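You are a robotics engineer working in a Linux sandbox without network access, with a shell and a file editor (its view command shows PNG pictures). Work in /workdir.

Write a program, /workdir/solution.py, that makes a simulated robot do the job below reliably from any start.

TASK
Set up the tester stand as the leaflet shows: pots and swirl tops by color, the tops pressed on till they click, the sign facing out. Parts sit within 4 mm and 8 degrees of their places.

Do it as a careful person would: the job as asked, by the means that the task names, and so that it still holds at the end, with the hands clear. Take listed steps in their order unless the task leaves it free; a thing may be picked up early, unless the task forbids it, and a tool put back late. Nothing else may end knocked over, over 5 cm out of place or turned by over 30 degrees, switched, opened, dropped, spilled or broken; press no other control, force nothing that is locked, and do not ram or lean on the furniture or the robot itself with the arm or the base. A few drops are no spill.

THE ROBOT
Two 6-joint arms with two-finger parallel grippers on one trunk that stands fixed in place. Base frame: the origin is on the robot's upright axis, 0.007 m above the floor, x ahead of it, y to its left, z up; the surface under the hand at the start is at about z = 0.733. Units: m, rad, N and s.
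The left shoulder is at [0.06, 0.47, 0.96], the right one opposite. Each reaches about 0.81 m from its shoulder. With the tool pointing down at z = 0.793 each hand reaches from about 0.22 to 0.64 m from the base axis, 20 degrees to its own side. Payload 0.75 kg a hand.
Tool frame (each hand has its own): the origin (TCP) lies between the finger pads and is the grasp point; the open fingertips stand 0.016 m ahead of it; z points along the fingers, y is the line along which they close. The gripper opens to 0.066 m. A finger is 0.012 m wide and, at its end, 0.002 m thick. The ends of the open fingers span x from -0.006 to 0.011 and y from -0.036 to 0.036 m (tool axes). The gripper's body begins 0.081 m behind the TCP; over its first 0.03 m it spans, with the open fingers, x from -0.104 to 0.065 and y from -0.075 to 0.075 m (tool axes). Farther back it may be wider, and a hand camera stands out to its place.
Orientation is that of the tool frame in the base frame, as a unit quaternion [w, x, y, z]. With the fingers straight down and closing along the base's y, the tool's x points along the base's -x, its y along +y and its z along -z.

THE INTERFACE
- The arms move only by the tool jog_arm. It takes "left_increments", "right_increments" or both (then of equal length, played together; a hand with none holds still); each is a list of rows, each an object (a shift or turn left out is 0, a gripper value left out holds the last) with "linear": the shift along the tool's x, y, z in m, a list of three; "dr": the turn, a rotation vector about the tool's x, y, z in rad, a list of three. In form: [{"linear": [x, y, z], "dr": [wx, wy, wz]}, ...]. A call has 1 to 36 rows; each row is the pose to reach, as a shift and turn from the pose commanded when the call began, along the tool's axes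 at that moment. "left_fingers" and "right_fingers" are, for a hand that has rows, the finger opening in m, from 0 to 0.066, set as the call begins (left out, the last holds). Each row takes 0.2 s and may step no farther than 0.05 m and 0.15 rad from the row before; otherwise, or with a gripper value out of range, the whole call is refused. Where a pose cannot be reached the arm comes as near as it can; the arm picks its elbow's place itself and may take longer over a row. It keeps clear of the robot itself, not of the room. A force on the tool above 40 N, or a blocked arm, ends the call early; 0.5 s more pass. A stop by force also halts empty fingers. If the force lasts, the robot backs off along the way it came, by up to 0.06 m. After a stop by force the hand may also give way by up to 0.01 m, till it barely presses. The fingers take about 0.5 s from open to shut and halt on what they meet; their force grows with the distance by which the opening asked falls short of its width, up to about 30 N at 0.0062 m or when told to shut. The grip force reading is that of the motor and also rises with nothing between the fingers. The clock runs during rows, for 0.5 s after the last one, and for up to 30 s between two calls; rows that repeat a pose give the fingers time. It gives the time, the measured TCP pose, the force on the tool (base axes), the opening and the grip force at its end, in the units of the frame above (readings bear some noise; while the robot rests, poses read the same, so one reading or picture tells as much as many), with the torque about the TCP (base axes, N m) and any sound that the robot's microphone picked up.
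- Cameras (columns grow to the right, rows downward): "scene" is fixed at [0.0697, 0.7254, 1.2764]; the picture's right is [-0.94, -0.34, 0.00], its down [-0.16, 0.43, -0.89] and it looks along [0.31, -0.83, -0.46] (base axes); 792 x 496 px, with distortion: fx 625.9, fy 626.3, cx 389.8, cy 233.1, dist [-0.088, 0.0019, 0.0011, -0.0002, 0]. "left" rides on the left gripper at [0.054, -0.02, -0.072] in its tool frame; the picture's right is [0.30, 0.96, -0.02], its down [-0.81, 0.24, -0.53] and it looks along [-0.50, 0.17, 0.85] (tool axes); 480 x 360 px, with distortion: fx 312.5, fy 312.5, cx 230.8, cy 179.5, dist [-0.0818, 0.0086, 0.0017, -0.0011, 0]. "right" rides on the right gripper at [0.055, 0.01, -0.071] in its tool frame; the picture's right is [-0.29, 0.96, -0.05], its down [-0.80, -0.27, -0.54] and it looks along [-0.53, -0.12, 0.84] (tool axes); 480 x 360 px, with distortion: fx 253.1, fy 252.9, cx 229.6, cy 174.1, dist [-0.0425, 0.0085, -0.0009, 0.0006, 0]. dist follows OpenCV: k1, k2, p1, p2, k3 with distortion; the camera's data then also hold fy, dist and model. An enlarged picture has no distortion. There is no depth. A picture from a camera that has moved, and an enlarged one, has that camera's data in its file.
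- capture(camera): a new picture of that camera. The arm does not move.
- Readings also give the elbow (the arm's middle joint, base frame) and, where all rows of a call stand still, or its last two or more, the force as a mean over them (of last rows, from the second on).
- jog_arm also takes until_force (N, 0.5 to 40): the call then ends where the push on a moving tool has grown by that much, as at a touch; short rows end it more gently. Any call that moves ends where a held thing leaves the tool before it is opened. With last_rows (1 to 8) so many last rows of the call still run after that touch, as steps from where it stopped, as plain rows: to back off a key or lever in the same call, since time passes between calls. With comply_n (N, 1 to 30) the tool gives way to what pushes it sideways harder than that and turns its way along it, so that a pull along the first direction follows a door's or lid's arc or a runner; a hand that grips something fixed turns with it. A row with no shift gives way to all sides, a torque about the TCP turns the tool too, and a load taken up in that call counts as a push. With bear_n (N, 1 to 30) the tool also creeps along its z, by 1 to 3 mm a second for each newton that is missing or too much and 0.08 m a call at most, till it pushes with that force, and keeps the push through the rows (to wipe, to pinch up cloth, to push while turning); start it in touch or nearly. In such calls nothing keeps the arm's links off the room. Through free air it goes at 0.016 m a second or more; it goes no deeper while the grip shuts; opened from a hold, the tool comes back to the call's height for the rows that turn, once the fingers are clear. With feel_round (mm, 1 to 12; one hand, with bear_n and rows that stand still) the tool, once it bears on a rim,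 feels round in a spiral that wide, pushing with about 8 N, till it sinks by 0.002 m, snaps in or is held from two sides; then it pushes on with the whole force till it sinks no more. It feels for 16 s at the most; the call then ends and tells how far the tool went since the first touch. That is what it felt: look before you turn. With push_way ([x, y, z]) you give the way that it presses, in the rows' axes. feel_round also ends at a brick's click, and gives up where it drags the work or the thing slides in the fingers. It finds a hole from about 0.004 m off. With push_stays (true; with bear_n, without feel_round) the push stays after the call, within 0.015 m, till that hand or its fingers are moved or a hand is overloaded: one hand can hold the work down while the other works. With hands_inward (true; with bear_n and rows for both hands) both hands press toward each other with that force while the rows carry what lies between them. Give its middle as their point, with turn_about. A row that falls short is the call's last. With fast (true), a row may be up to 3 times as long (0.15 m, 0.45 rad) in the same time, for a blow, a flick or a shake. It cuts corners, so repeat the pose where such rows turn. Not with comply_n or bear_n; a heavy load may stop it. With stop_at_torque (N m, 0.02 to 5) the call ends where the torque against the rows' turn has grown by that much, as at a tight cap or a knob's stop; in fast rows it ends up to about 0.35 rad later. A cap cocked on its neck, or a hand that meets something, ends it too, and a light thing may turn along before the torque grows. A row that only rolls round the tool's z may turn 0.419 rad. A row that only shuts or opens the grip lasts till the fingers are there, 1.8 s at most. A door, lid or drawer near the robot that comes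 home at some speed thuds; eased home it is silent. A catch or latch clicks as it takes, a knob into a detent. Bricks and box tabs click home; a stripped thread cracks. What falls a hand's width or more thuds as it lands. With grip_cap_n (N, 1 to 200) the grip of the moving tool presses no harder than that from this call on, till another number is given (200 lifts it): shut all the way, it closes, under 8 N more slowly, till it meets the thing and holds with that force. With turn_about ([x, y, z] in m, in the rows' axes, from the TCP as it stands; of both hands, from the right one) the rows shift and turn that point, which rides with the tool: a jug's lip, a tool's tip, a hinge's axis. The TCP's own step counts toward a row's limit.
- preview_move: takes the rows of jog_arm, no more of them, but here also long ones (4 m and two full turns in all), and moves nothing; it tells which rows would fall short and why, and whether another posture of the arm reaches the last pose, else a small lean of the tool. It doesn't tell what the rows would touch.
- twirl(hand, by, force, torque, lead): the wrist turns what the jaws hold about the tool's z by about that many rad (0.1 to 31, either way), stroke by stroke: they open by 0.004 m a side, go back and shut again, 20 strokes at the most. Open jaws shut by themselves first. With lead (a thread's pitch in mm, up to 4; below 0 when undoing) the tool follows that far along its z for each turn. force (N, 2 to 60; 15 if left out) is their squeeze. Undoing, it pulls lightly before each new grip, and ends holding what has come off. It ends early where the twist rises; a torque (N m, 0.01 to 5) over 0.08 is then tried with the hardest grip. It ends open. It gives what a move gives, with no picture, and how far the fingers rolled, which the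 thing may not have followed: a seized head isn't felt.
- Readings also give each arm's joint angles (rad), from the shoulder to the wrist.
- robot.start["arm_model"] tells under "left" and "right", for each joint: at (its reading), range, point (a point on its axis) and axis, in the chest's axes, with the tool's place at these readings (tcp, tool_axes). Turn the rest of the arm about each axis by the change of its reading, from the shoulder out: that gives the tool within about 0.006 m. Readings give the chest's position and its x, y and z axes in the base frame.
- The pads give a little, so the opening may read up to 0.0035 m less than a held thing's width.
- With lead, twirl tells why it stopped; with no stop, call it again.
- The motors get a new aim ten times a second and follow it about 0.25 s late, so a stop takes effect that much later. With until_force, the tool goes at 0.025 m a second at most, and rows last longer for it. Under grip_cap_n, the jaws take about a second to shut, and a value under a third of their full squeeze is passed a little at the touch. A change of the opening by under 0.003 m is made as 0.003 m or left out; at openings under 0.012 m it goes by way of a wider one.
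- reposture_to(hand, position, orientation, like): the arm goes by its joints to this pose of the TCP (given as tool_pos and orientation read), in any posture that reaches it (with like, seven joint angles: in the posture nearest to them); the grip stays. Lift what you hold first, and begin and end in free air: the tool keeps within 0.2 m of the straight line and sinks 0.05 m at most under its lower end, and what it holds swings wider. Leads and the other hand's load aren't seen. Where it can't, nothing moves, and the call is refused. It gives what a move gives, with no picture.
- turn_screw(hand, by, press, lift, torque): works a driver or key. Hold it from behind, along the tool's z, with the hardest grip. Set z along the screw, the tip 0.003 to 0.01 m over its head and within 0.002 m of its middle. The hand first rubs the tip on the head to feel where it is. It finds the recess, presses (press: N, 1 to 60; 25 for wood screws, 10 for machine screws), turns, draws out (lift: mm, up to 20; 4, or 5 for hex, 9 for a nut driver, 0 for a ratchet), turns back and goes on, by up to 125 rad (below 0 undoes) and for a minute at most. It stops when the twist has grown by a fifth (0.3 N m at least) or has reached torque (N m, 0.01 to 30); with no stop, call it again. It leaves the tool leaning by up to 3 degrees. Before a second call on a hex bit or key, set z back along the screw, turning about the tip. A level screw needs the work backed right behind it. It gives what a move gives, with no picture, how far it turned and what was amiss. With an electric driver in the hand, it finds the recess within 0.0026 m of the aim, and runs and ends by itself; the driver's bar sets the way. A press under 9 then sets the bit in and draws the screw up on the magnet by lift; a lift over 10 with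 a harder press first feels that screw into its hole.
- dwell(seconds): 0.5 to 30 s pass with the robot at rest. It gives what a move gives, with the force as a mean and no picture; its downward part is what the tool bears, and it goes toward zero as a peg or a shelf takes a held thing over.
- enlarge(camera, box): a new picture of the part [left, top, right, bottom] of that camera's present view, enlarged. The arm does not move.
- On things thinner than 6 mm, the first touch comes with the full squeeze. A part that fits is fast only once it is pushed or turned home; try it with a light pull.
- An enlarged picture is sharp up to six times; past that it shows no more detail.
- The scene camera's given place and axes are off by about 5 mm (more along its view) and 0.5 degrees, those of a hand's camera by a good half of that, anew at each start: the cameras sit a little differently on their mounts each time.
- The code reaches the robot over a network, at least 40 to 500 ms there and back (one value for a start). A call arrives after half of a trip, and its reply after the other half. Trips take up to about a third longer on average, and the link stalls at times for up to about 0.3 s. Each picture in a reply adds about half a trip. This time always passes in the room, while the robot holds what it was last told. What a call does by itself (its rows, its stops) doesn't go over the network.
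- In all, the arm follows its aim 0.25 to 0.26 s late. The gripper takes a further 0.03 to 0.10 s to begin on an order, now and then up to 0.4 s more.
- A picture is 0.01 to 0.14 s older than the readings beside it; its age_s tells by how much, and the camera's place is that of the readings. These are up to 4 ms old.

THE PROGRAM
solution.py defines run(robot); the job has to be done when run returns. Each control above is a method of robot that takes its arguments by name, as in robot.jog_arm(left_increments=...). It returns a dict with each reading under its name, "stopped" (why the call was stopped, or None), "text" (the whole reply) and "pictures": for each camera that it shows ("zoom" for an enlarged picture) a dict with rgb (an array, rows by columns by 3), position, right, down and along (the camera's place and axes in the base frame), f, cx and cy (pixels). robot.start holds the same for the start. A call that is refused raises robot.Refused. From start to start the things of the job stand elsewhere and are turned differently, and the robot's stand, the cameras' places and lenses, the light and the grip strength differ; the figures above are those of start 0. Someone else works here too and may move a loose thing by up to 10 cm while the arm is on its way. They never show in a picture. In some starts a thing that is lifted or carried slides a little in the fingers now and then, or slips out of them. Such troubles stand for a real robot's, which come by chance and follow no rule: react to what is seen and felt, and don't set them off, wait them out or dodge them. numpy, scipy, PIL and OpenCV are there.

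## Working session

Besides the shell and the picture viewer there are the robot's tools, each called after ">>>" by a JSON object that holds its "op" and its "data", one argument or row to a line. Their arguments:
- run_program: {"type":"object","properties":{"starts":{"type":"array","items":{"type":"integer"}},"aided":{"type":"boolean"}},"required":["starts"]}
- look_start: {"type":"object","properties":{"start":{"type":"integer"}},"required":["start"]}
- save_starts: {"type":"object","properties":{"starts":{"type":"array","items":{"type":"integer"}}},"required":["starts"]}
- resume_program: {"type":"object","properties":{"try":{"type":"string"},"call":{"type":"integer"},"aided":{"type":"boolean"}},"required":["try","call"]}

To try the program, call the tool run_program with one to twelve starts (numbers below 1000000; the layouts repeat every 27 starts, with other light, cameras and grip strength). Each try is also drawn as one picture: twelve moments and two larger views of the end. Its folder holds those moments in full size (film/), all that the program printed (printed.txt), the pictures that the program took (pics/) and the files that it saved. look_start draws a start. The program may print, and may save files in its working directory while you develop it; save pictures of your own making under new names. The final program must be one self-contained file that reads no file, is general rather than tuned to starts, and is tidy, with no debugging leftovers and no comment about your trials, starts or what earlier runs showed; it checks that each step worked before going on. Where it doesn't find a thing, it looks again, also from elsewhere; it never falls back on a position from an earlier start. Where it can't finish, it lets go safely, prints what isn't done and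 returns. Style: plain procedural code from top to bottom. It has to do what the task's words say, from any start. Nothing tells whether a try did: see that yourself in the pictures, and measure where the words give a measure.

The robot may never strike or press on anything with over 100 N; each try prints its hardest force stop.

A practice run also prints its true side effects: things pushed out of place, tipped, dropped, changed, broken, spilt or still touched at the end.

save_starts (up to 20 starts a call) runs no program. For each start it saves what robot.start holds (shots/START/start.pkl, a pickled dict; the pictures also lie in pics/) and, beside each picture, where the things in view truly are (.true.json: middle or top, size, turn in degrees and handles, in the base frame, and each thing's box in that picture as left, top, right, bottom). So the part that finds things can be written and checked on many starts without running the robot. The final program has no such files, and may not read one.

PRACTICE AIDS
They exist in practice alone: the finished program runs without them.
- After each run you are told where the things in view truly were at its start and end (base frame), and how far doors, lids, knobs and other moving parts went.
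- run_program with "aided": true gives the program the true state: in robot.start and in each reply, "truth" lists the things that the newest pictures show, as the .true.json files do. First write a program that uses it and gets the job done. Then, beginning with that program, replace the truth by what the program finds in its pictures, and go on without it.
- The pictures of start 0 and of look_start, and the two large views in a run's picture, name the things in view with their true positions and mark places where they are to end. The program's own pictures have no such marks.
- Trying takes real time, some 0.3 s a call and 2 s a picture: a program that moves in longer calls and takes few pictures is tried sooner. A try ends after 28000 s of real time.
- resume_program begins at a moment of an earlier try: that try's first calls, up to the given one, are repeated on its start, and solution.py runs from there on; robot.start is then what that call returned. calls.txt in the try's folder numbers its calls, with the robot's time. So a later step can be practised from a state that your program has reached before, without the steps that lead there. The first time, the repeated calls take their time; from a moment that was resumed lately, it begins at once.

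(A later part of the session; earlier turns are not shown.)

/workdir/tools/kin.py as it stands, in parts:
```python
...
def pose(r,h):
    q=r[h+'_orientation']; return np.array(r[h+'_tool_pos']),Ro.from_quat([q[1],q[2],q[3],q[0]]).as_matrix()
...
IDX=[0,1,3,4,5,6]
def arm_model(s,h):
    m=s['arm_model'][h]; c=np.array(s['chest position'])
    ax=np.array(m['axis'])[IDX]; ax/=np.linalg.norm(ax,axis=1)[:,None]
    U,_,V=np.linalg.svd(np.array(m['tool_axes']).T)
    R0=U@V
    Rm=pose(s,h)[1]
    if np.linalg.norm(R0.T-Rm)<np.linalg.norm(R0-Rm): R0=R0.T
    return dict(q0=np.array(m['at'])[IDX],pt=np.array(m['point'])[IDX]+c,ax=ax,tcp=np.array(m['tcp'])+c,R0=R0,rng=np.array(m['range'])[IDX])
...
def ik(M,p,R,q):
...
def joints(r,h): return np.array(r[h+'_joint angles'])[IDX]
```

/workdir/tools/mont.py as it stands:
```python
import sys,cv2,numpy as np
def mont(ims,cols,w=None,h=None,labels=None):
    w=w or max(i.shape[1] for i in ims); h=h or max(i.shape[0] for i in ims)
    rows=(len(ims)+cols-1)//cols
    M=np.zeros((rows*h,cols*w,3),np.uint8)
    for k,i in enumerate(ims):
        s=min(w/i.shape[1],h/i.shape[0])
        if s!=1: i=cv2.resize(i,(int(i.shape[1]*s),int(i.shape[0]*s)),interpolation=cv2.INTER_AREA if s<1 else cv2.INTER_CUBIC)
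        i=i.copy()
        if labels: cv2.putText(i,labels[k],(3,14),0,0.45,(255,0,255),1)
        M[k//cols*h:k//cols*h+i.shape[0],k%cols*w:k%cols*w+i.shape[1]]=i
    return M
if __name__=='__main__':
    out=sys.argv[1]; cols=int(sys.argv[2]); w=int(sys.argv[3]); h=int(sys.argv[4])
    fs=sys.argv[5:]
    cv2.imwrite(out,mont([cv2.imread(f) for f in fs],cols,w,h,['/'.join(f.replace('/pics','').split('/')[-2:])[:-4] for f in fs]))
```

>>> {"op": "run_program", "data": {
  "starts": [0,8,5],
  "aided": true
}}

```text
start 0: the program ran to its end; ended at 273 s after 278 calls; force stops 0; side effects: none; picture: runs/004_start0/film.png
truly, at the start (base frame, m): tester stand middle [0.409, 0.028, 0.754], turned -96.0 degrees; red tester pot middle [0.623, 0.268, 0.745], turned 57.0 degrees; orange tester pot middle [0.504, 0.277, 0.745], turned 157.0 degrees; yellow tester pot middle [0.236, 0.118, 0.745], turned 159.0 degrees; green tester pot middle [0.451, 0.25, 0.745], turned -105.0 degrees; blue tester pot middle [0.535, 0.201, 0.745], turned -68.0 degrees; tester sign middle [0.685, -0.217, 0.788], turned -80.0 degrees; red swirl top middle [0.518, -0.119, 0.75], turned -99.0 degrees; orange swirl top middle [0.602, -0.092, 0.75], turned 158.0 degrees; yellow swirl top middle [0.557, -0.254, 0.75], turned -119.0 degrees; green swirl top middle [0.548, -0.317, 0.75], turned 118.0 degrees; blue swirl top middle [0.445, -0.151, 0.75], turned -28.0 degrees; shelf divider middle [0.464, -0.429, 0.764], turned -85.0 degrees; shelf divider middle [0.497, -0.458, 0.764], turned -77.0 degrees; glue stick pack middle [0.612, -0.425, 0.778], turned -68.0 degrees; shelf divider middle [0.507, -0.513, 0.764], turned -81.0 degrees
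truly, at the end (base frame, m): tester stand middle [0.409, 0.028, 0.754], turned -96.0 degrees; red tester pot middle [0.623, 0.268, 0.745], turned 57.0 degrees; orange tester pot middle [0.504, 0.277, 0.745], turned 157.0 degrees; yellow tester pot middle [0.236, 0.118, 0.745], turned 159.0 degrees; green tester pot middle [0.451, 0.25, 0.745], turned -105.0 degrees; blue tester pot middle [0.535, 0.201, 0.745], turned -68.0 degrees; tester sign middle [0.685, -0.217, 0.788], turned -80.0 degrees; red swirl top middle [0.518, -0.119, 0.75], turned -99.0 degrees; orange swirl top middle [0.602, -0.092, 0.75], turned 158.0 degrees; yellow swirl top middle [0.557, -0.254, 0.75], turned -119.0 degrees; green swirl top middle [0.548, -0.317, 0.75], turned 118.0 degrees; blue swirl top middle [0.445, -0.151, 0.75], turned -28.0 degrees; shelf divider middle [0.464, -0.429, 0.764], turned -85.0 degrees; shelf divider middle [0.497, -0.458, 0.764], turned -77.0 degrees; shelf divider middle [0.507, -0.513, 0.764], turned -81.0 degrees; glue stick pack middle [0.612, -0.425, 0.778], turned -68.0 degrees

start 8: the program ran to its end; ended at 282 s after 278 calls; force stops 0; side effects: none; picture: runs/004_start8/film.png
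truly, at the start (base frame, m): tester stand middle [0.542, 0.015, 0.766], turned -2.0 degrees; red tester pot middle [0.333, 0.352, 0.757], turned -80.0 degrees; orange tester pot middle [0.503, 0.328, 0.757], turned -149.0 degrees; yellow tester pot middle [0.609, 0.33, 0.757], turned 153.0 degrees; green tester pot middle [0.343, -0.073, 0.757], turned -147.0 degrees; blue tester pot middle [0.478, -0.225, 0.757], turned 123.0 degrees; tester sign middle [0.665, -0.245, 0.803], turned -97.0 degrees; red swirl top middle [0.592, -0.192, 0.762], turned 88.0 degrees; orange swirl top middle [0.521, 0.174, 0.762], turned 17.0 degrees; yellow swirl top middle [0.425, -0.115, 0.762], turned -167.0 degrees; green swirl top middle [0.425, -0.182, 0.762], turned 11.0 degrees; blue swirl top middle [0.593, 0.111, 0.762], turned -50.0 degrees; glue stick pack middle [0.516, -0.388, 0.792], turned -89.0 degrees; shelf divider middle [0.42, -0.435, 0.774], turned -97.0 degrees; shelf divider middle [0.431, -0.477, 0.774], turned -98.0 degrees; shelf divider middle [0.41, -0.515, 0.774], turned -97.0 degrees
truly, at the end (base frame, m): tester stand middle [0.542, 0.015, 0.766], turned -2.0 degrees; red tester pot middle [0.333, 0.352, 0.757], turned -80.0 degrees; orange tester pot middle [0.503, 0.328, 0.757], turned -149.0 degrees; green tester pot middle [0.343, -0.073, 0.757], turned -147.0 degrees; blue tester pot middle [0.478, -0.225, 0.757], turned 123.0 degrees; tester sign middle [0.665, -0.245, 0.803], turned -97.0 degrees; red swirl top middle [0.592, -0.192, 0.762], turned 88.0 degrees; orange swirl top middle [0.521, 0.174, 0.762], turned 17.0 degrees; yellow swirl top middle [0.425, -0.115, 0.762], turned -167.0 degrees; green swirl top middle [0.425, -0.182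, 0.762], turned 11.0 degrees; blue swirl top middle [0.593, 0.111, 0.762], turned -50.0 degrees; shelf divider middle [0.42, -0.435, 0.774], turned -97.0 degrees; shelf divider middle [0.431, -0.477, 0.774], turned -98.0 degrees; shelf divider middle [0.41, -0.515, 0.774], turned -97.0 degrees; glue stick pack middle [0.516, -0.388, 0.792], turned -89.0 degrees; tape pack middle [0.515, -0.531, 0.783], turned -102.0 degrees

start 5: the program ran to its end; ended at 322 s after 278 calls; force stops 0; side effects: none; picture: runs/004_start5/film.png
truly, at the start (base frame, m): tester stand middle [0.425, -0.028, 0.752], turned 5.0 degrees; red tester pot middle [0.501, -0.225, 0.743], turned -159.0 degrees; orange tester pot middle [0.421, 0.13, 0.743], turned -48.0 degrees; yellow tester pot middle [0.481, 0.164, 0.743], turned -120.0 degrees; green tester pot middle [0.599, 0.114, 0.743], turned -88.0 degrees; blue tester pot middle [0.334, 0.164, 0.743], turned 67.0 degrees; tester sign middle [0.685, -0.34, 0.787], turned -90.0 degrees; red swirl top middle [0.649, -0.235, 0.748], turned 152.0 degrees; orange swirl top middle [0.409, -0.15, 0.748], turned -126.0 degrees; yellow swirl top middle [0.427, -0.339, 0.748], turned 62.0 degrees; green swirl top middle [0.485, -0.339, 0.748], turned -59.0 degrees; blue swirl top middle [0.446, 0.271, 0.748], turned -58.0 degrees; glue stick pack middle [0.536, -0.47, 0.774], turned -77.0 degrees; shelf divider middle [0.466, -0.544, 0.76], turned -90.0 degrees
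truly, at the end (base frame, m): tester stand middle [0.425, -0.028, 0.752], turned 5.0 degrees; red tester pot middle [0.501, -0.225, 0.743], turned -159.0 degrees; orange tester pot middle [0.421, 0.13, 0.743], turned -48.0 degrees; yellow tester pot middle [0.481, 0.164, 0.743], turned -120.0 degrees; green tester pot middle [0.599, 0.114, 0.743], turned -88.0 degrees; blue tester pot middle [0.334, 0.164, 0.743], turned 67.0 degrees; tester sign middle [0.685, -0.34, 0.787], turned -90.0 degrees; red swirl top middle [0.649, -0.235, 0.748], turned 152.0 degrees; orange swirl top middle [0.409, -0.15, 0.748], turned -126.0 degrees; yellow swirl top middle [0.427, -0.339, 0.748], turned 62.0 degrees; green swirl top middle [0.485, -0.339, 0.748], turned -59.0 degrees; blue swirl top middle [0.446, 0.271, 0.748], turned -58.0 degrees; shelf divider middle [0.466, -0.544, 0.76], turned -90.0 degrees; glue stick pack middle [0.536, -0.47, 0.774], turned -77.0 degrees; shelf divider middle [0.466, -0.584, 0.76], turned -90.0 degrees; shelf divider middle [0.466, -0.624, 0.76], turned -90.0 degrees
```

```bash
cd /workdir; python3 -c "import matplotlib; print(matplotlib.__version__)"; cat > tmp/a.py <<'E'
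import sys; sys.path.insert(0,'tools')
from kin import *
np.set_printoptions(linewidth=200,suppress=True,precision=1)
for st in (0,8):
    s,log=pickle.load(open(f'runs/004_start{st}/log.pkl','rb'))
    M=arm_model(s,'left')
    L=[l for l in log[1:] ]
    q0=L[0][2]; j=0; row=[]
    for l in L:
        if l[0]=='sep':
            row=np.array(row); 
            if j==0: print('cmd  ',row[:,0])
            print('j',j,row[:,1]); row=[]; j+=1
            if j==6:break
            continue
        qm=ik(M,*pose(l[3],'left'),joints(l[3],'left'))
        row.append([(l[2][j]-q0[j])*1000,(joints(l[3],'left')[j]-q0[j])*1000 if j>2 else (qm[j]-q0[j])*1000])
    prev=None
    for l in log[118:150]:
        if l[0] in('move','dwell'):
            q=joints(l[3],l[1])
            if prev is not None and l[0]=='move': print('dq',np.round((q-prev)*1000),'err',(q-l[2])*1000, end='')
            elif prev is not None: print(' after',(q-l[2])*1000)
            prev=q
E
python3 tmp/a.py; python3 tools/mont.py tmp/m.png 2 792 498 runs/004_start8/pics/*zoom.png runs/004_start5/pics/*zoom.png
```

```text
cmd   [  0.   5.  10.  15.  20.  25.  30.  35.  40.  35.  30.  25.  20.  15.  10.   5.   0.  -5. -10.  -0.]
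j 0 [ 4.8  4.4  3.8  8.5 12.7 17.9 26.2 31.3 32.8 32.6 33.4 27.3 23.8 22.  17.  11.3  2.8  1.7 -5.4 -4.5]
j 1 [ 6.   5.9  8.1 10.1 17.7 23.1 25.4 32.4 32.3 33.1 32.5 32.2 32.1 26.3 20.  20.1 13.1  5.3  5.8]
j 2 [ 0.5  1.8  8.3 13.3 15.2 24.7 27.2 33.5 33.9 32.3 32.  27.9 22.1 21.2 16.2  9.8  2.5  0.5  0.2]
j 3 [11.4 11.4 25.4 27.4 41.4 46.4 50.4 60.4 57.4 57.4 44.4 32.4 32.4 18.4 18.4  8.4 -5.6 -5.6 -2.6]
j 4 [  4.2   7.2  16.2  25.2  37.2  34.2  46.2  62.2  60.2  48.2  37.2  34.2  28.2  18.2  16.2   7.2  -2.8 -16.8  -2.8]
j 5 [-0.5  4.5  7.5 23.5 33.5 39.5 42.5 46.5 46.5 46.5 46.5 33.5 19.5 19.5 18.5  7.5  0.5 -9.5 -9.5]
dq [  0.   0.   0.   0.   4. -10.] err [-2.8  5.7  2.8  4.4  4.2  5.5]dq [ 0.  0.  0. -2. -2.  0.] err [-2.8  5.7  2.8  2.4  2.2 -9.5]dq [-199.  119. -370.    4.  560.    5.] err [ -0.5  -7.2  15.1   7.  -10.4  -5.9] after [-0.5 -7.2 11.1  7.  -4.4 -5.9]
dq [ 223. -419.  718.   -4. -210.   33.] err [-5.3 11.  -6.7  3.  -2.3 -6.8] after [-5.3  7.  -3.7  2.  -2.3 -4.8]
dq [ -12.  203. -201.    1.  -92.  -23.] err [  6.  -11.4  14.9   2.9  -3.    6.1] after [ 6.  -8.4 11.9  2.9 -3.   4.1]
dq [ 176.   89. -358.   -5.  441. 1063.] err [-6.2 -9.4 10.  -2.6 -4.7 -8.1] after [-6.2 -9.4  8.  -2.6 -2.7 -6.1]
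dq [  -12.   295.  -148.     2.  -520. -1059.] err [ 5.6 -6.4  5.7 -0.1  7.8 10.1] after [ 5.6 -6.4  5.7 -0.1  2.8  4.1]
dq [  -52.  -670.   609.     3.   206. -1092.] err [ 5.3  4.3 -6.6  3.7 -4.3  2.8] after [ 5.3  4.3 -6.6  2.7 -1.3  2.8]
dq [   3.  218. -214.    0. -202. 1082.] err [-4.7 -9.2  7.6  1.9  4.5 -5.8] after [-4.7 -9.2  7.6  1.9 -1.5 -1.8]
dq [  88.  372. -618.    3.  882. -761.] err [ -4.1 -11.2  14.8   5.6 -12.4  11.6] after [ -4.1 -11.2  12.8   3.6  -9.4   9.6]
dq [-435. -300.  916.    9. -954.  756.] err [ 5.9 12.8 -7.2 11.9  2.6 -8.8] after [ 5.9 10.8 -3.2 11.9 -3.4 -8.8]
dq [  337.  -351.   378.   -10.  -408. -1049.] err [-4.9  2.6 -2.8  3.  -4.8  6.3]cmd   [  0.   5.  10.  15.  20.  25.  30.  35.  40.  35.  30.  25.  20.  15.  10.   5.  -0.  -5. -10.   0.]
j 0 [ 0.2 -0.1  5.9 11.4 13.2 20.6 26.3 29.4 33.6 33.1 32.2 28.1 25.6 19.3 12.8 11.1  4.  -2.6 -8.1 -7.2]
j 1 [-5.3 -3.7  7.1  9.1 15.1 22.4 24.1 32.3 32.8 32.6 32.5 32.5 32.1 28.1 21.7 12.3 12.7  7.4  6.7]
j 2 [ 3.2  6.3  9.5 10.5 22.1 25.6 30.2 35.6 34.9 35.5 33.2 27.6 22.2 24.9 12.9  9.6  7.  -2.4 -2.9]
j 3 [ 8.5 15.5 23.5 30.5 37.5 44.5 51.5 60.5 64.5 53.5 48.5 37.5 32.5 22.5 22.5 11.5  4.5 -3.5 -0.5]
j 4 [  1.6  13.6  26.6  26.6  38.6  38.6  50.6  62.6  59.6  45.6  41.6  27.6  27.6  20.6   5.6   5.6 -10.4  -8.4  -7.4]
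j 5 [ 0.2  2.2 18.2 18.2 19.2 37.2 47.2 51.2 51.2 47.2 47.2 35.2 25.2 25.2  9.2  9.2 -6.8 -7.8 -7.8]
dq [ 0.  0.  0. -2. -2. -1.] err [-2.8  8.   1.   4.5  1.6  7.2]dq [ 0.  0.  0.  2. -5.  0.] err [-2.8  8.   1.   6.5 -3.4 -7.8]dq [-194.  452. -785.    5.  616.    5.] err [-2.4 -3.6  6.7 12.   0.5 -4.3] after [-2.4  1.4 -2.3 12.   5.5 -4.3]
dq [ -183. -1079.  1319.     7.  -530.  -363.] err [-0.2  4.5  2.6 19.4 -3.3 -6.5] after [-0.2  3.5  2.6 17.4 -3.3 -6.5]
dq [ 331.  813. -708.  -15. -142.  365.] err [-2.3 -8.5  8.7  2.   5.1 -2.2] after [-2.3 -3.5  1.7  2.   7.1 -2.2]
dq [  42. -345.  455.    1.   26.  385.] err [-5.3 15.1 -9.6  2.5 -4.  -5.8] after [-3.3 15.1 -5.6  2.5 -2.  -3.8]
dq [-263. -201.  335.    6. -169. -382.] err [ 6.1 11.4 -2.   9.  -5.2  2.8] after [ 6.1  9.4 -0.   9.  -5.2  2.8]
dq [   62.   758. -1334.     0.   583. -1185.] err [-6.4  0.1  2.6  9.8  5.7  5.5] after [-6.4  3.1 -5.4  9.8 10.7  3.5]
dq [ -34. -681. 1164.   12. -611. 1157.] err [  0.8  13.1  -6.3  21.   -1.2 -27.2] after [  0.8  13.1  -3.3  21.   -3.2 -25.2]
dq [-177.  133.  -42.   -4.  -83. -995.] err [ 5.6 -6.6 11.2 18.4  4.4  4.2] after [ 5.6 -6.6 11.2 18.4  4.4  2.2]
dq [ 269.  300. -537.   -3.  155. 1011.] err [ -2.2  -9.4  14.4  14.    1.7 -11.2] after [-2.2 -7.4  8.4 10.   3.7 -8.2]
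dq [ 229. -934. 1135.    4. -355. 1030.] err [ -5.3   5.6  -6.8  10.8  -7.8 -16. ]Traceback (most recent call last):
  File "<string>", line 1, in <module>
    import matplotlib; print(matplotlib.__version__)
    ^^^^^^^^^^^^^^^^^
ModuleNotFoundError: No module named 'matplotlib'
```

View /workdir/tmp/m.png

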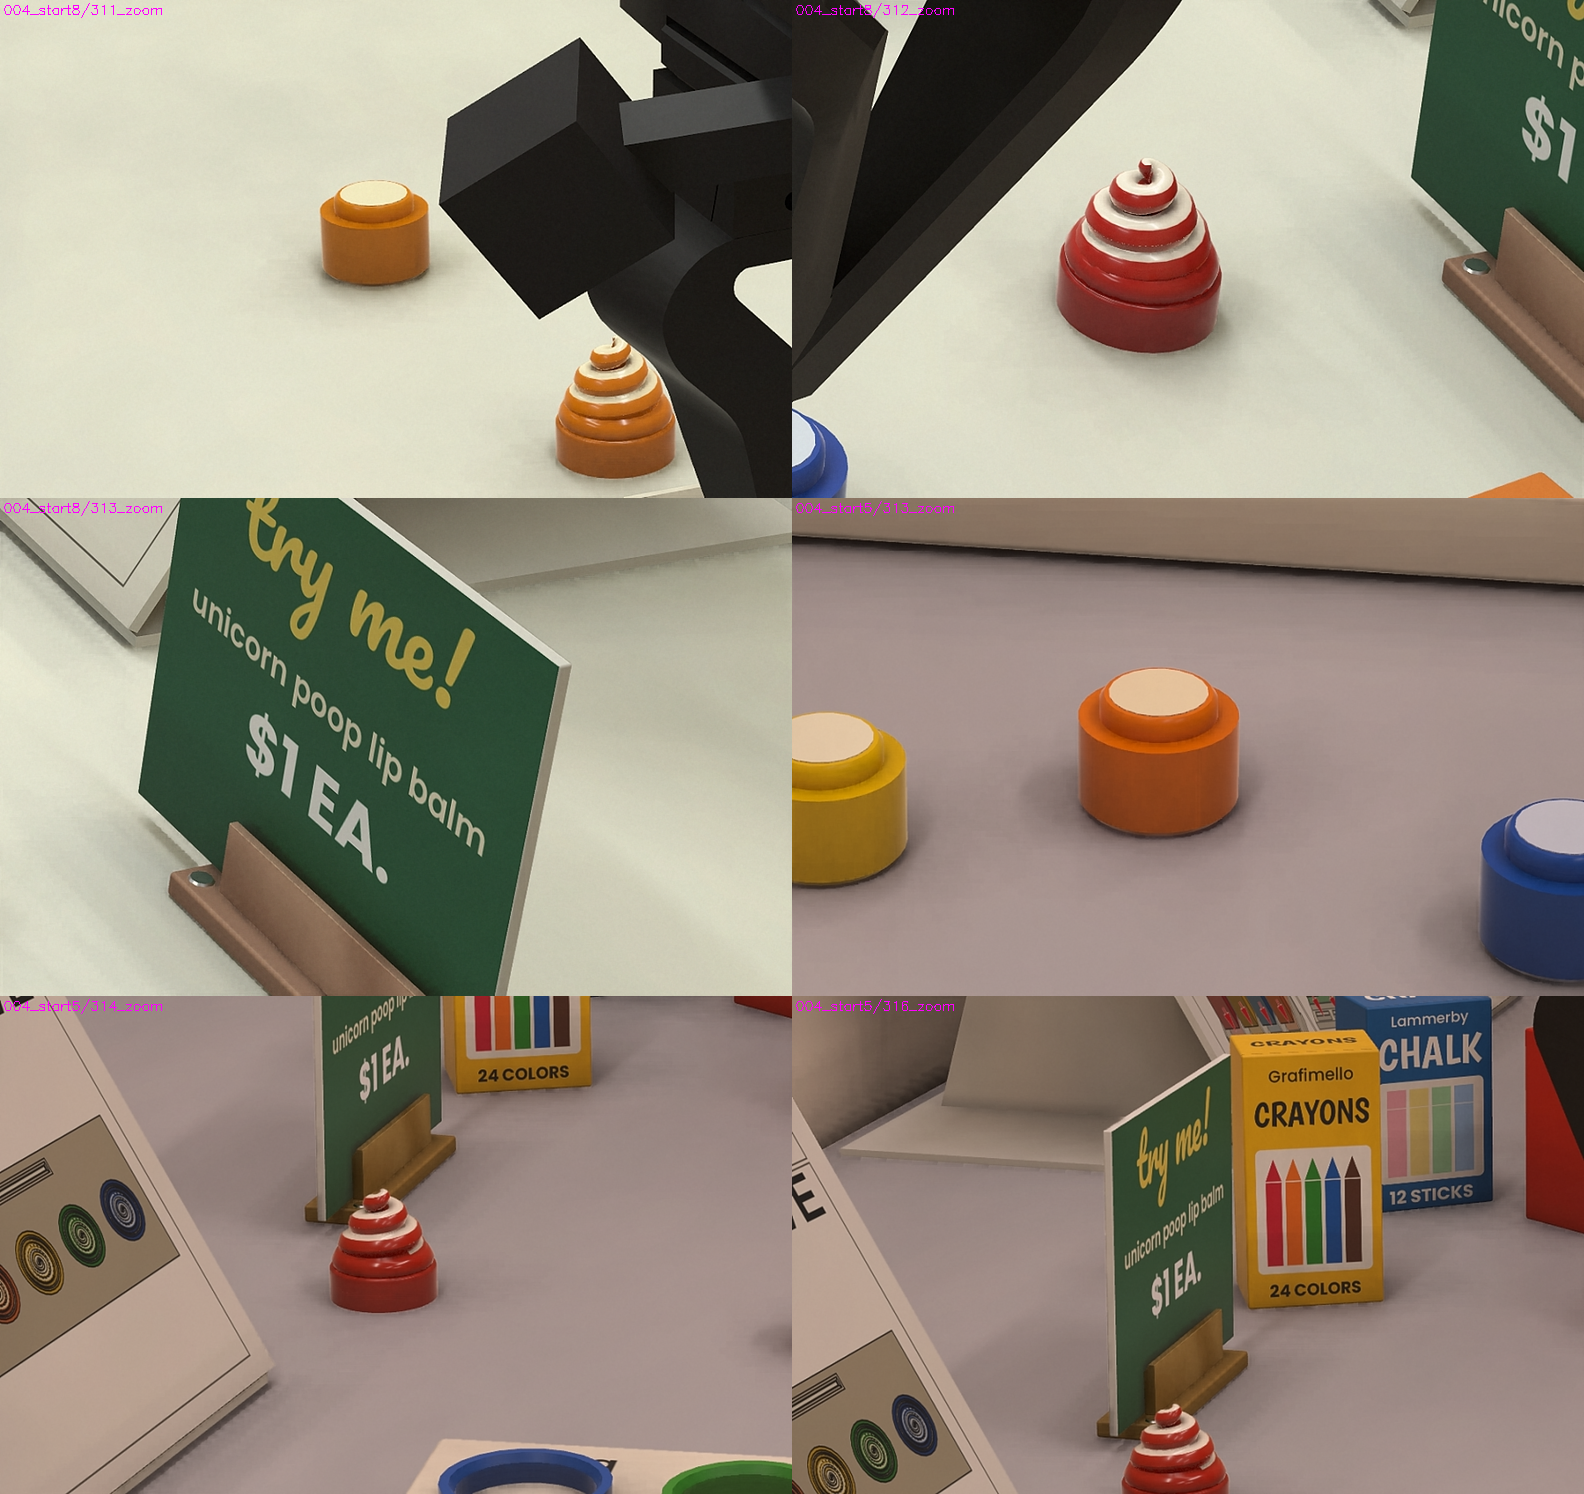

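```bash
cd /workdir
cat > tmp/a.py <<'E'
import json,pickle,numpy as np,cv2
np.set_printoptions(linewidth=200,suppress=True,precision=2)
for s in range(14):
    st=pickle.load(open(f'shots/{s}/start.pkl','rb'))
    for c in('scene','left','right'):
        im=st['pictures'][c]['rgb'].astype(np.float32)
        out={}
        for t in json.load(open(f'shots/{s}/pics/000_{c}.true.json'))['things']:
            if not('pot' in t['name'] or 'swirl' in t['name'] or 'sign' in t['name']):continue
            l,tp,r,b=t['box']; l=max(l,0);tp=max(tp,0)
            big=im[max(tp-15,0):b+15,max(l-15,0):r+15].reshape(-1,3); big=big[big.min(1)>np.percentile(big.min(1),60)]
            if len(big)<10: continue
            w=np.median(big,0)
            p=(im[tp:b+1,l:r+1]/w).reshape(-1,3)
            a=p[:,0]-.5*(p[:,1]+p[:,2]); bb=.866*(p[:,1]-p[:,2]); ch=np.hypot(a,bb)
            sign='sign' in t['name']
            m=(ch>(0.07 if sign else 0.18))
            if m.sum()<20: continue
            out.setdefault('S' if sign else t['name'][0],[]).append((np.degrees(np.arctan2(np.median(bb[m]),np.median(a[m]))),np.median(ch[m]),np.median(p[m].max(1))))
        pic=st['pictures'][c]
        print(s,c[0],w.astype(int),' '.join(f"{k}:%.0f/%.2f/%.2f"%tuple(np.median(out[k],0)) for k in 'roygbS' if k in out))
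import sys; sys.path.insert(0,'tools')
from kin import *
for s in range(14):
    st=pickle.load(open(f'shots/{s}/start.pkl','rb'))
    for h in('left','right'):
        p,R=pose(st,h); pic=st['pictures'][h]
        print(np.round(R.T@(pic['position']-p)*1000),R.T@pic['along'],pic['rgb'].shape[1],end=' | ')
    print()
E
python3 tmp/a.py
```

```text
0 s [251 243 207] r:-0/0.32/0.60 o:22/0.40/0.76 y:44/0.36/0.70 g:111/0.21/0.48 b:-128/0.24/0.58 S:111/0.12/0.44Traceback (most recent call last):
  File "/workdir/tmp/a.py", line 10, in <module>
    l,tp,r,b=t['box']; l=max(l,0);tp=max(tp,0)
             ~^^^^^^^
KeyError: 'box'
```

```bash
cd /workdir; sed -i "s/if not('pot' in/if 'box' not in t or not('pot' in/" tmp/a.py; python3 tmp/a.py
```

```text
0 s [251 243 207] r:-0/0.32/0.60 o:22/0.40/0.76 y:44/0.36/0.70 g:111/0.21/0.48 b:-128/0.24/0.58 S:111/0.12/0.44
0 l [214 197 171] r:-1/0.35/0.60 o:23/0.42/0.74 g:115/0.26/0.54 b:-133/0.27/0.58
0 r [254 240 207] y:48/0.36/0.83 g:122/0.21/0.53 b:-133/0.26/0.86 S:141/0.16/0.39
1 s [231 225 213] r:0/0.28/0.50 o:24/0.34/0.62 y:48/0.35/0.66 g:117/0.22/0.47 b:-134/0.23/0.47 S:120/0.11/0.38
1 l [210 231 230] r:-3/0.25/0.54 o:22/0.28/0.80 y:46/0.31/0.87 g:118/0.22/0.46 b:-135/0.27/0.55
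1 r [254 250 241] r:-2/0.28/0.53 o:18/0.28/0.92 y:44/0.30/0.84 b:-137/0.24/0.59 S:132/0.14/0.37
2 s [237 229 190] r:2/0.36/0.61 o:24/0.45/0.76 y:47/0.47/0.79 g:113/0.23/0.48 b:-133/0.27/0.55 S:134/0.14/0.37
2 l [242 229 218] r:-0/0.28/0.68 y:46/0.35/0.92 g:115/0.24/0.54 b:-135/0.23/0.65 S:151/0.35/1.84
2 r [213 215 174] o:24/0.43/0.86 y:46/0.38/0.61 g:112/0.26/0.56 b:-132/0.28/0.87 S:135/0.15/0.37
3 s [239 230 206] r:-0/0.30/0.57 o:24/0.39/0.78 y:46/0.38/0.74 g:116/0.22/0.50 b:-133/0.22/0.52 S:142/0.12/0.38
3 l [230 230 214] r:-0/0.28/0.63 o:25/0.40/0.87 y:39/0.36/0.86 g:120/0.23/0.58 S:-154/0.25/5.24
3 r [211 207 200] r:2/0.25/0.81 o:27/0.34/0.85 y:49/0.35/0.98 g:122/0.24/0.57 b:-131/0.25/0.63 S:153/0.12/0.36
4 s [254 242 242] r:0/0.30/0.59 o:24/0.38/0.76 y:48/0.39/0.76 g:116/0.22/0.56 b:-135/0.26/0.57 S:97/0.11/0.51
4 l [220 194 185] r:2/0.27/0.46 o:26/0.35/0.84 y:49/0.39/0.85 g:114/0.23/0.62 b:-134/0.25/0.61
4 r [224 197 182] r:3/0.31/0.77 y:52/0.35/1.00 g:120/0.22/0.61 b:-134/0.30/0.67 S:137/0.17/0.42
5 s [168 148 143] r:4/0.41/0.67 o:27/0.52/0.92 y:50/0.55/0.87 g:114/0.28/0.60 b:-136/0.31/0.65 S:98/0.14/0.55
5 l [175 159 159] o:29/0.41/1.00 y:49/0.43/1.00 g:112/0.23/0.60 b:-133/0.25/0.72
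5 r [174 172 163] r:10/0.33/0.80 o:36/0.34/0.98 y:55/0.36/1.10 g:112/0.22/0.86 S:130/0.17/0.45
6 s [171 160 156] r:2/0.34/0.61 o:25/0.39/0.74 y:48/0.45/0.79 g:116/0.21/0.57 b:-134/0.26/0.55 S:77/0.14/0.58
6 l [192 175 166] r:-1/0.35/0.85 y:48/0.46/1.05 g:120/0.29/0.70 b:-136/0.29/0.83
6 r [177 183 168] r:5/0.35/0.72 o:27/0.43/0.94 g:118/0.24/0.64 b:-132/0.31/0.79 S:144/0.19/0.47
7 s [204 225 213] r:0/0.31/0.53 o:25/0.38/0.68 y:49/0.41/0.72 g:120/0.23/0.45 b:-136/0.27/0.52 S:136/0.16/0.36
7 l [192 181 186] r:1/0.30/0.58 o:18/0.33/0.91 y:46/0.42/0.76 b:-133/0.24/0.56
7 r [190 194 212] o:30/0.33/0.71 y:52/0.31/0.75 g:124/0.22/0.53 b:-131/0.24/0.45 S:142/0.15/0.35
8 s [232 232 209] r:4/0.29/0.50 o:26/0.37/0.63 y:49/0.39/0.67 g:120/0.23/0.48 b:-131/0.23/0.56 S:141/0.12/0.35
8 l [195 201 193] r:8/0.34/0.59 o:27/0.37/0.79 y:50/0.38/0.64 g:135/0.22/0.67 b:-131/0.27/0.61
8 r [227 199 198] r:2/0.31/0.66 y:47/0.35/0.84 g:123/0.21/0.59 b:-129/0.29/0.66 S:140/0.12/0.32
9 s [212 227 223] r:2/0.32/0.64 o:24/0.38/0.74 y:49/0.40/0.72 g:119/0.21/0.50 b:-136/0.26/0.56 S:116/0.13/0.40
9 l [220 216 206] o:24/0.44/0.87 y:47/0.43/0.91 g:117/0.28/0.61 b:-136/0.31/0.63
9 r [217 227 220] r:1/0.39/0.72 o:25/0.46/0.93 y:46/0.40/1.02 g:116/0.25/0.56 b:-136/0.28/0.69 S:132/0.17/0.39
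10 s [185 193 200] r:2/0.31/0.69 o:23/0.36/0.80 y:47/0.40/0.83 g:117/0.22/0.52 b:-135/0.28/0.62 S:101/0.11/0.51
10 l [187 178 175] y:49/0.41/0.94 g:118/0.23/0.57 b:-134/0.30/0.63Traceback (most recent call last):
  File "/workdir/tmp/a.py", line 11, in <module>
    big=im[max(tp-15,0):b+15,max(l-15,0):r+15].reshape(-1,3); big=big[big.min(1)>np.percentile(big.min(1),60)]
                                                                                 ~~~~~~~~~~~~~^^^^^^^^^^^^^^^
    return _quantile_unchecked(
        a, q, axis, out, overwrite_input, method, keepdims, weights)
    return _ureduce(a,
                    func=_quantile_ureduce_func,
    ...<5 lines>...
                    overwrite_input=overwrite_input,
                    method=method)
    r = func(a, **kwargs)
    result = _quantile(arr,
                       quantiles=q,
    ...<2 lines>...
                       out=out,
                       weights=wgt)
    slices_having_nans = np.isnan(arr[-1, ...])
                                  ~~~^^^^^^^^^
IndexError: index -1 is out of bounds for axis 0 with size 0
```

```bash
cd /workdir; cat > tmp/a.py <<'E'
import sys; sys.path.insert(0,'tools')
from kin import *
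np.set_printoptions(linewidth=200,suppress=True,precision=2)
for s in range(14):
    st=pickle.load(open(f'shots/{s}/start.pkl','rb'))
    for h in('left','right'):
        p,R=pose(st,h); pic=st['pictures'][h]
        print(s,np.round(R.T@(pic['position']-p)*1000),R.T@pic['along'],pic['rgb'].shape[1],end=' | ')
    print()
print({k:(v if k!='rgb' else v.dtype) for k,v in pic.items()})
E
python3 tmp/a.py;  python3 tools/mont.py tmp/m.png 4 400 300 $(for i in 1 2 3 5 8 11; do echo shots/$i/pics/000_left.png shots/$i/pics/000_right.png; done)
```

```text
0 [ 54. -20. -72.] [-0.5   0.17  0.85] 480 | 0 [ 55.  10. -72.] [-0.53 -0.12  0.84] 480 | 
1 [ 52. -16. -71.] [-0.52  0.14  0.84] 480 | 1 [ 51.  16. -73.] [-0.61 -0.12  0.78] 480 | 
2 [ 49.  -9. -69.] [-0.64  0.16  0.75] 480 | 2 [ 51.  15. -70.] [-0.65 -0.11  0.75] 480 | 
3 [ 51. -18. -72.] [-0.54  0.12  0.83] 480 | 3 [ 49.  19. -71.] [-0.58 -0.2   0.79] 480 | 
4 [ 57. -21. -73.] [-0.54  0.19  0.82] 480 | 4 [ 53.  13. -71.] [-0.65 -0.13  0.75] 480 | 
5 [ 48. -17. -73.] [-0.6   0.19  0.78] 480 | 5 [ 52.  12. -73.] [-0.57 -0.13  0.81] 480 | 
6 [ 48. -10. -71.] [-0.58  0.19  0.79] 480 | 6 [ 51.  20. -70.] [-0.56 -0.21  0.8 ] 480 | 
7 [ 57. -12. -72.] [-0.6   0.15  0.79] 480 | 7 [ 50.  16. -70.] [-0.63 -0.16  0.76] 480 | 
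8 [ 48. -15. -69.] [-0.57  0.14  0.81] 480 | 8 [ 46.  10. -69.] [-0.5  -0.18  0.85] 480 | 
9 [ 47. -10. -68.] [-0.52  0.1   0.85] 480 | 9 [ 58.  13. -74.] [-0.54 -0.13  0.83] 480 | 
10 [ 56. -12. -72.] [-0.56  0.12  0.82] 480 | 10 [ 49.   9. -70.] [-0.56 -0.09  0.82] 480 | 
11 [ 44. -17. -68.] [-0.58  0.08  0.81] 480 | 11 [ 53.  13. -70.] [-0.51 -0.13  0.85] 480 | 
12 [ 52. -14. -70.] [-0.55  0.18  0.81] 480 | 12 [ 52.   8. -70.] [-0.56 -0.21  0.8 ] 480 | 
13 [ 52. -14. -68.] [-0.64  0.18  0.75] 480 | 13 [ 48.  19. -72.] [-0.6  -0.16  0.79] 480 | 
{'position': array([ 0.26, -0.16,  1.17]), 'right': array([0.29, 0.96, 0.  ]), 'down': array([ 0.76, -0.23,  0.61]), 'along': array([ 0.59, -0.17, -0.79]), 'f': 274.2, 'cx': 234.1, 'cy': 182.4, 'fy': 274.6, 'dist': array([-0.05,  0.01,  0.  ,  0.  ,  0.  ]), 'model': 'radial', 'age_s': 0.038, 'rgb': dtype('uint8')}
```

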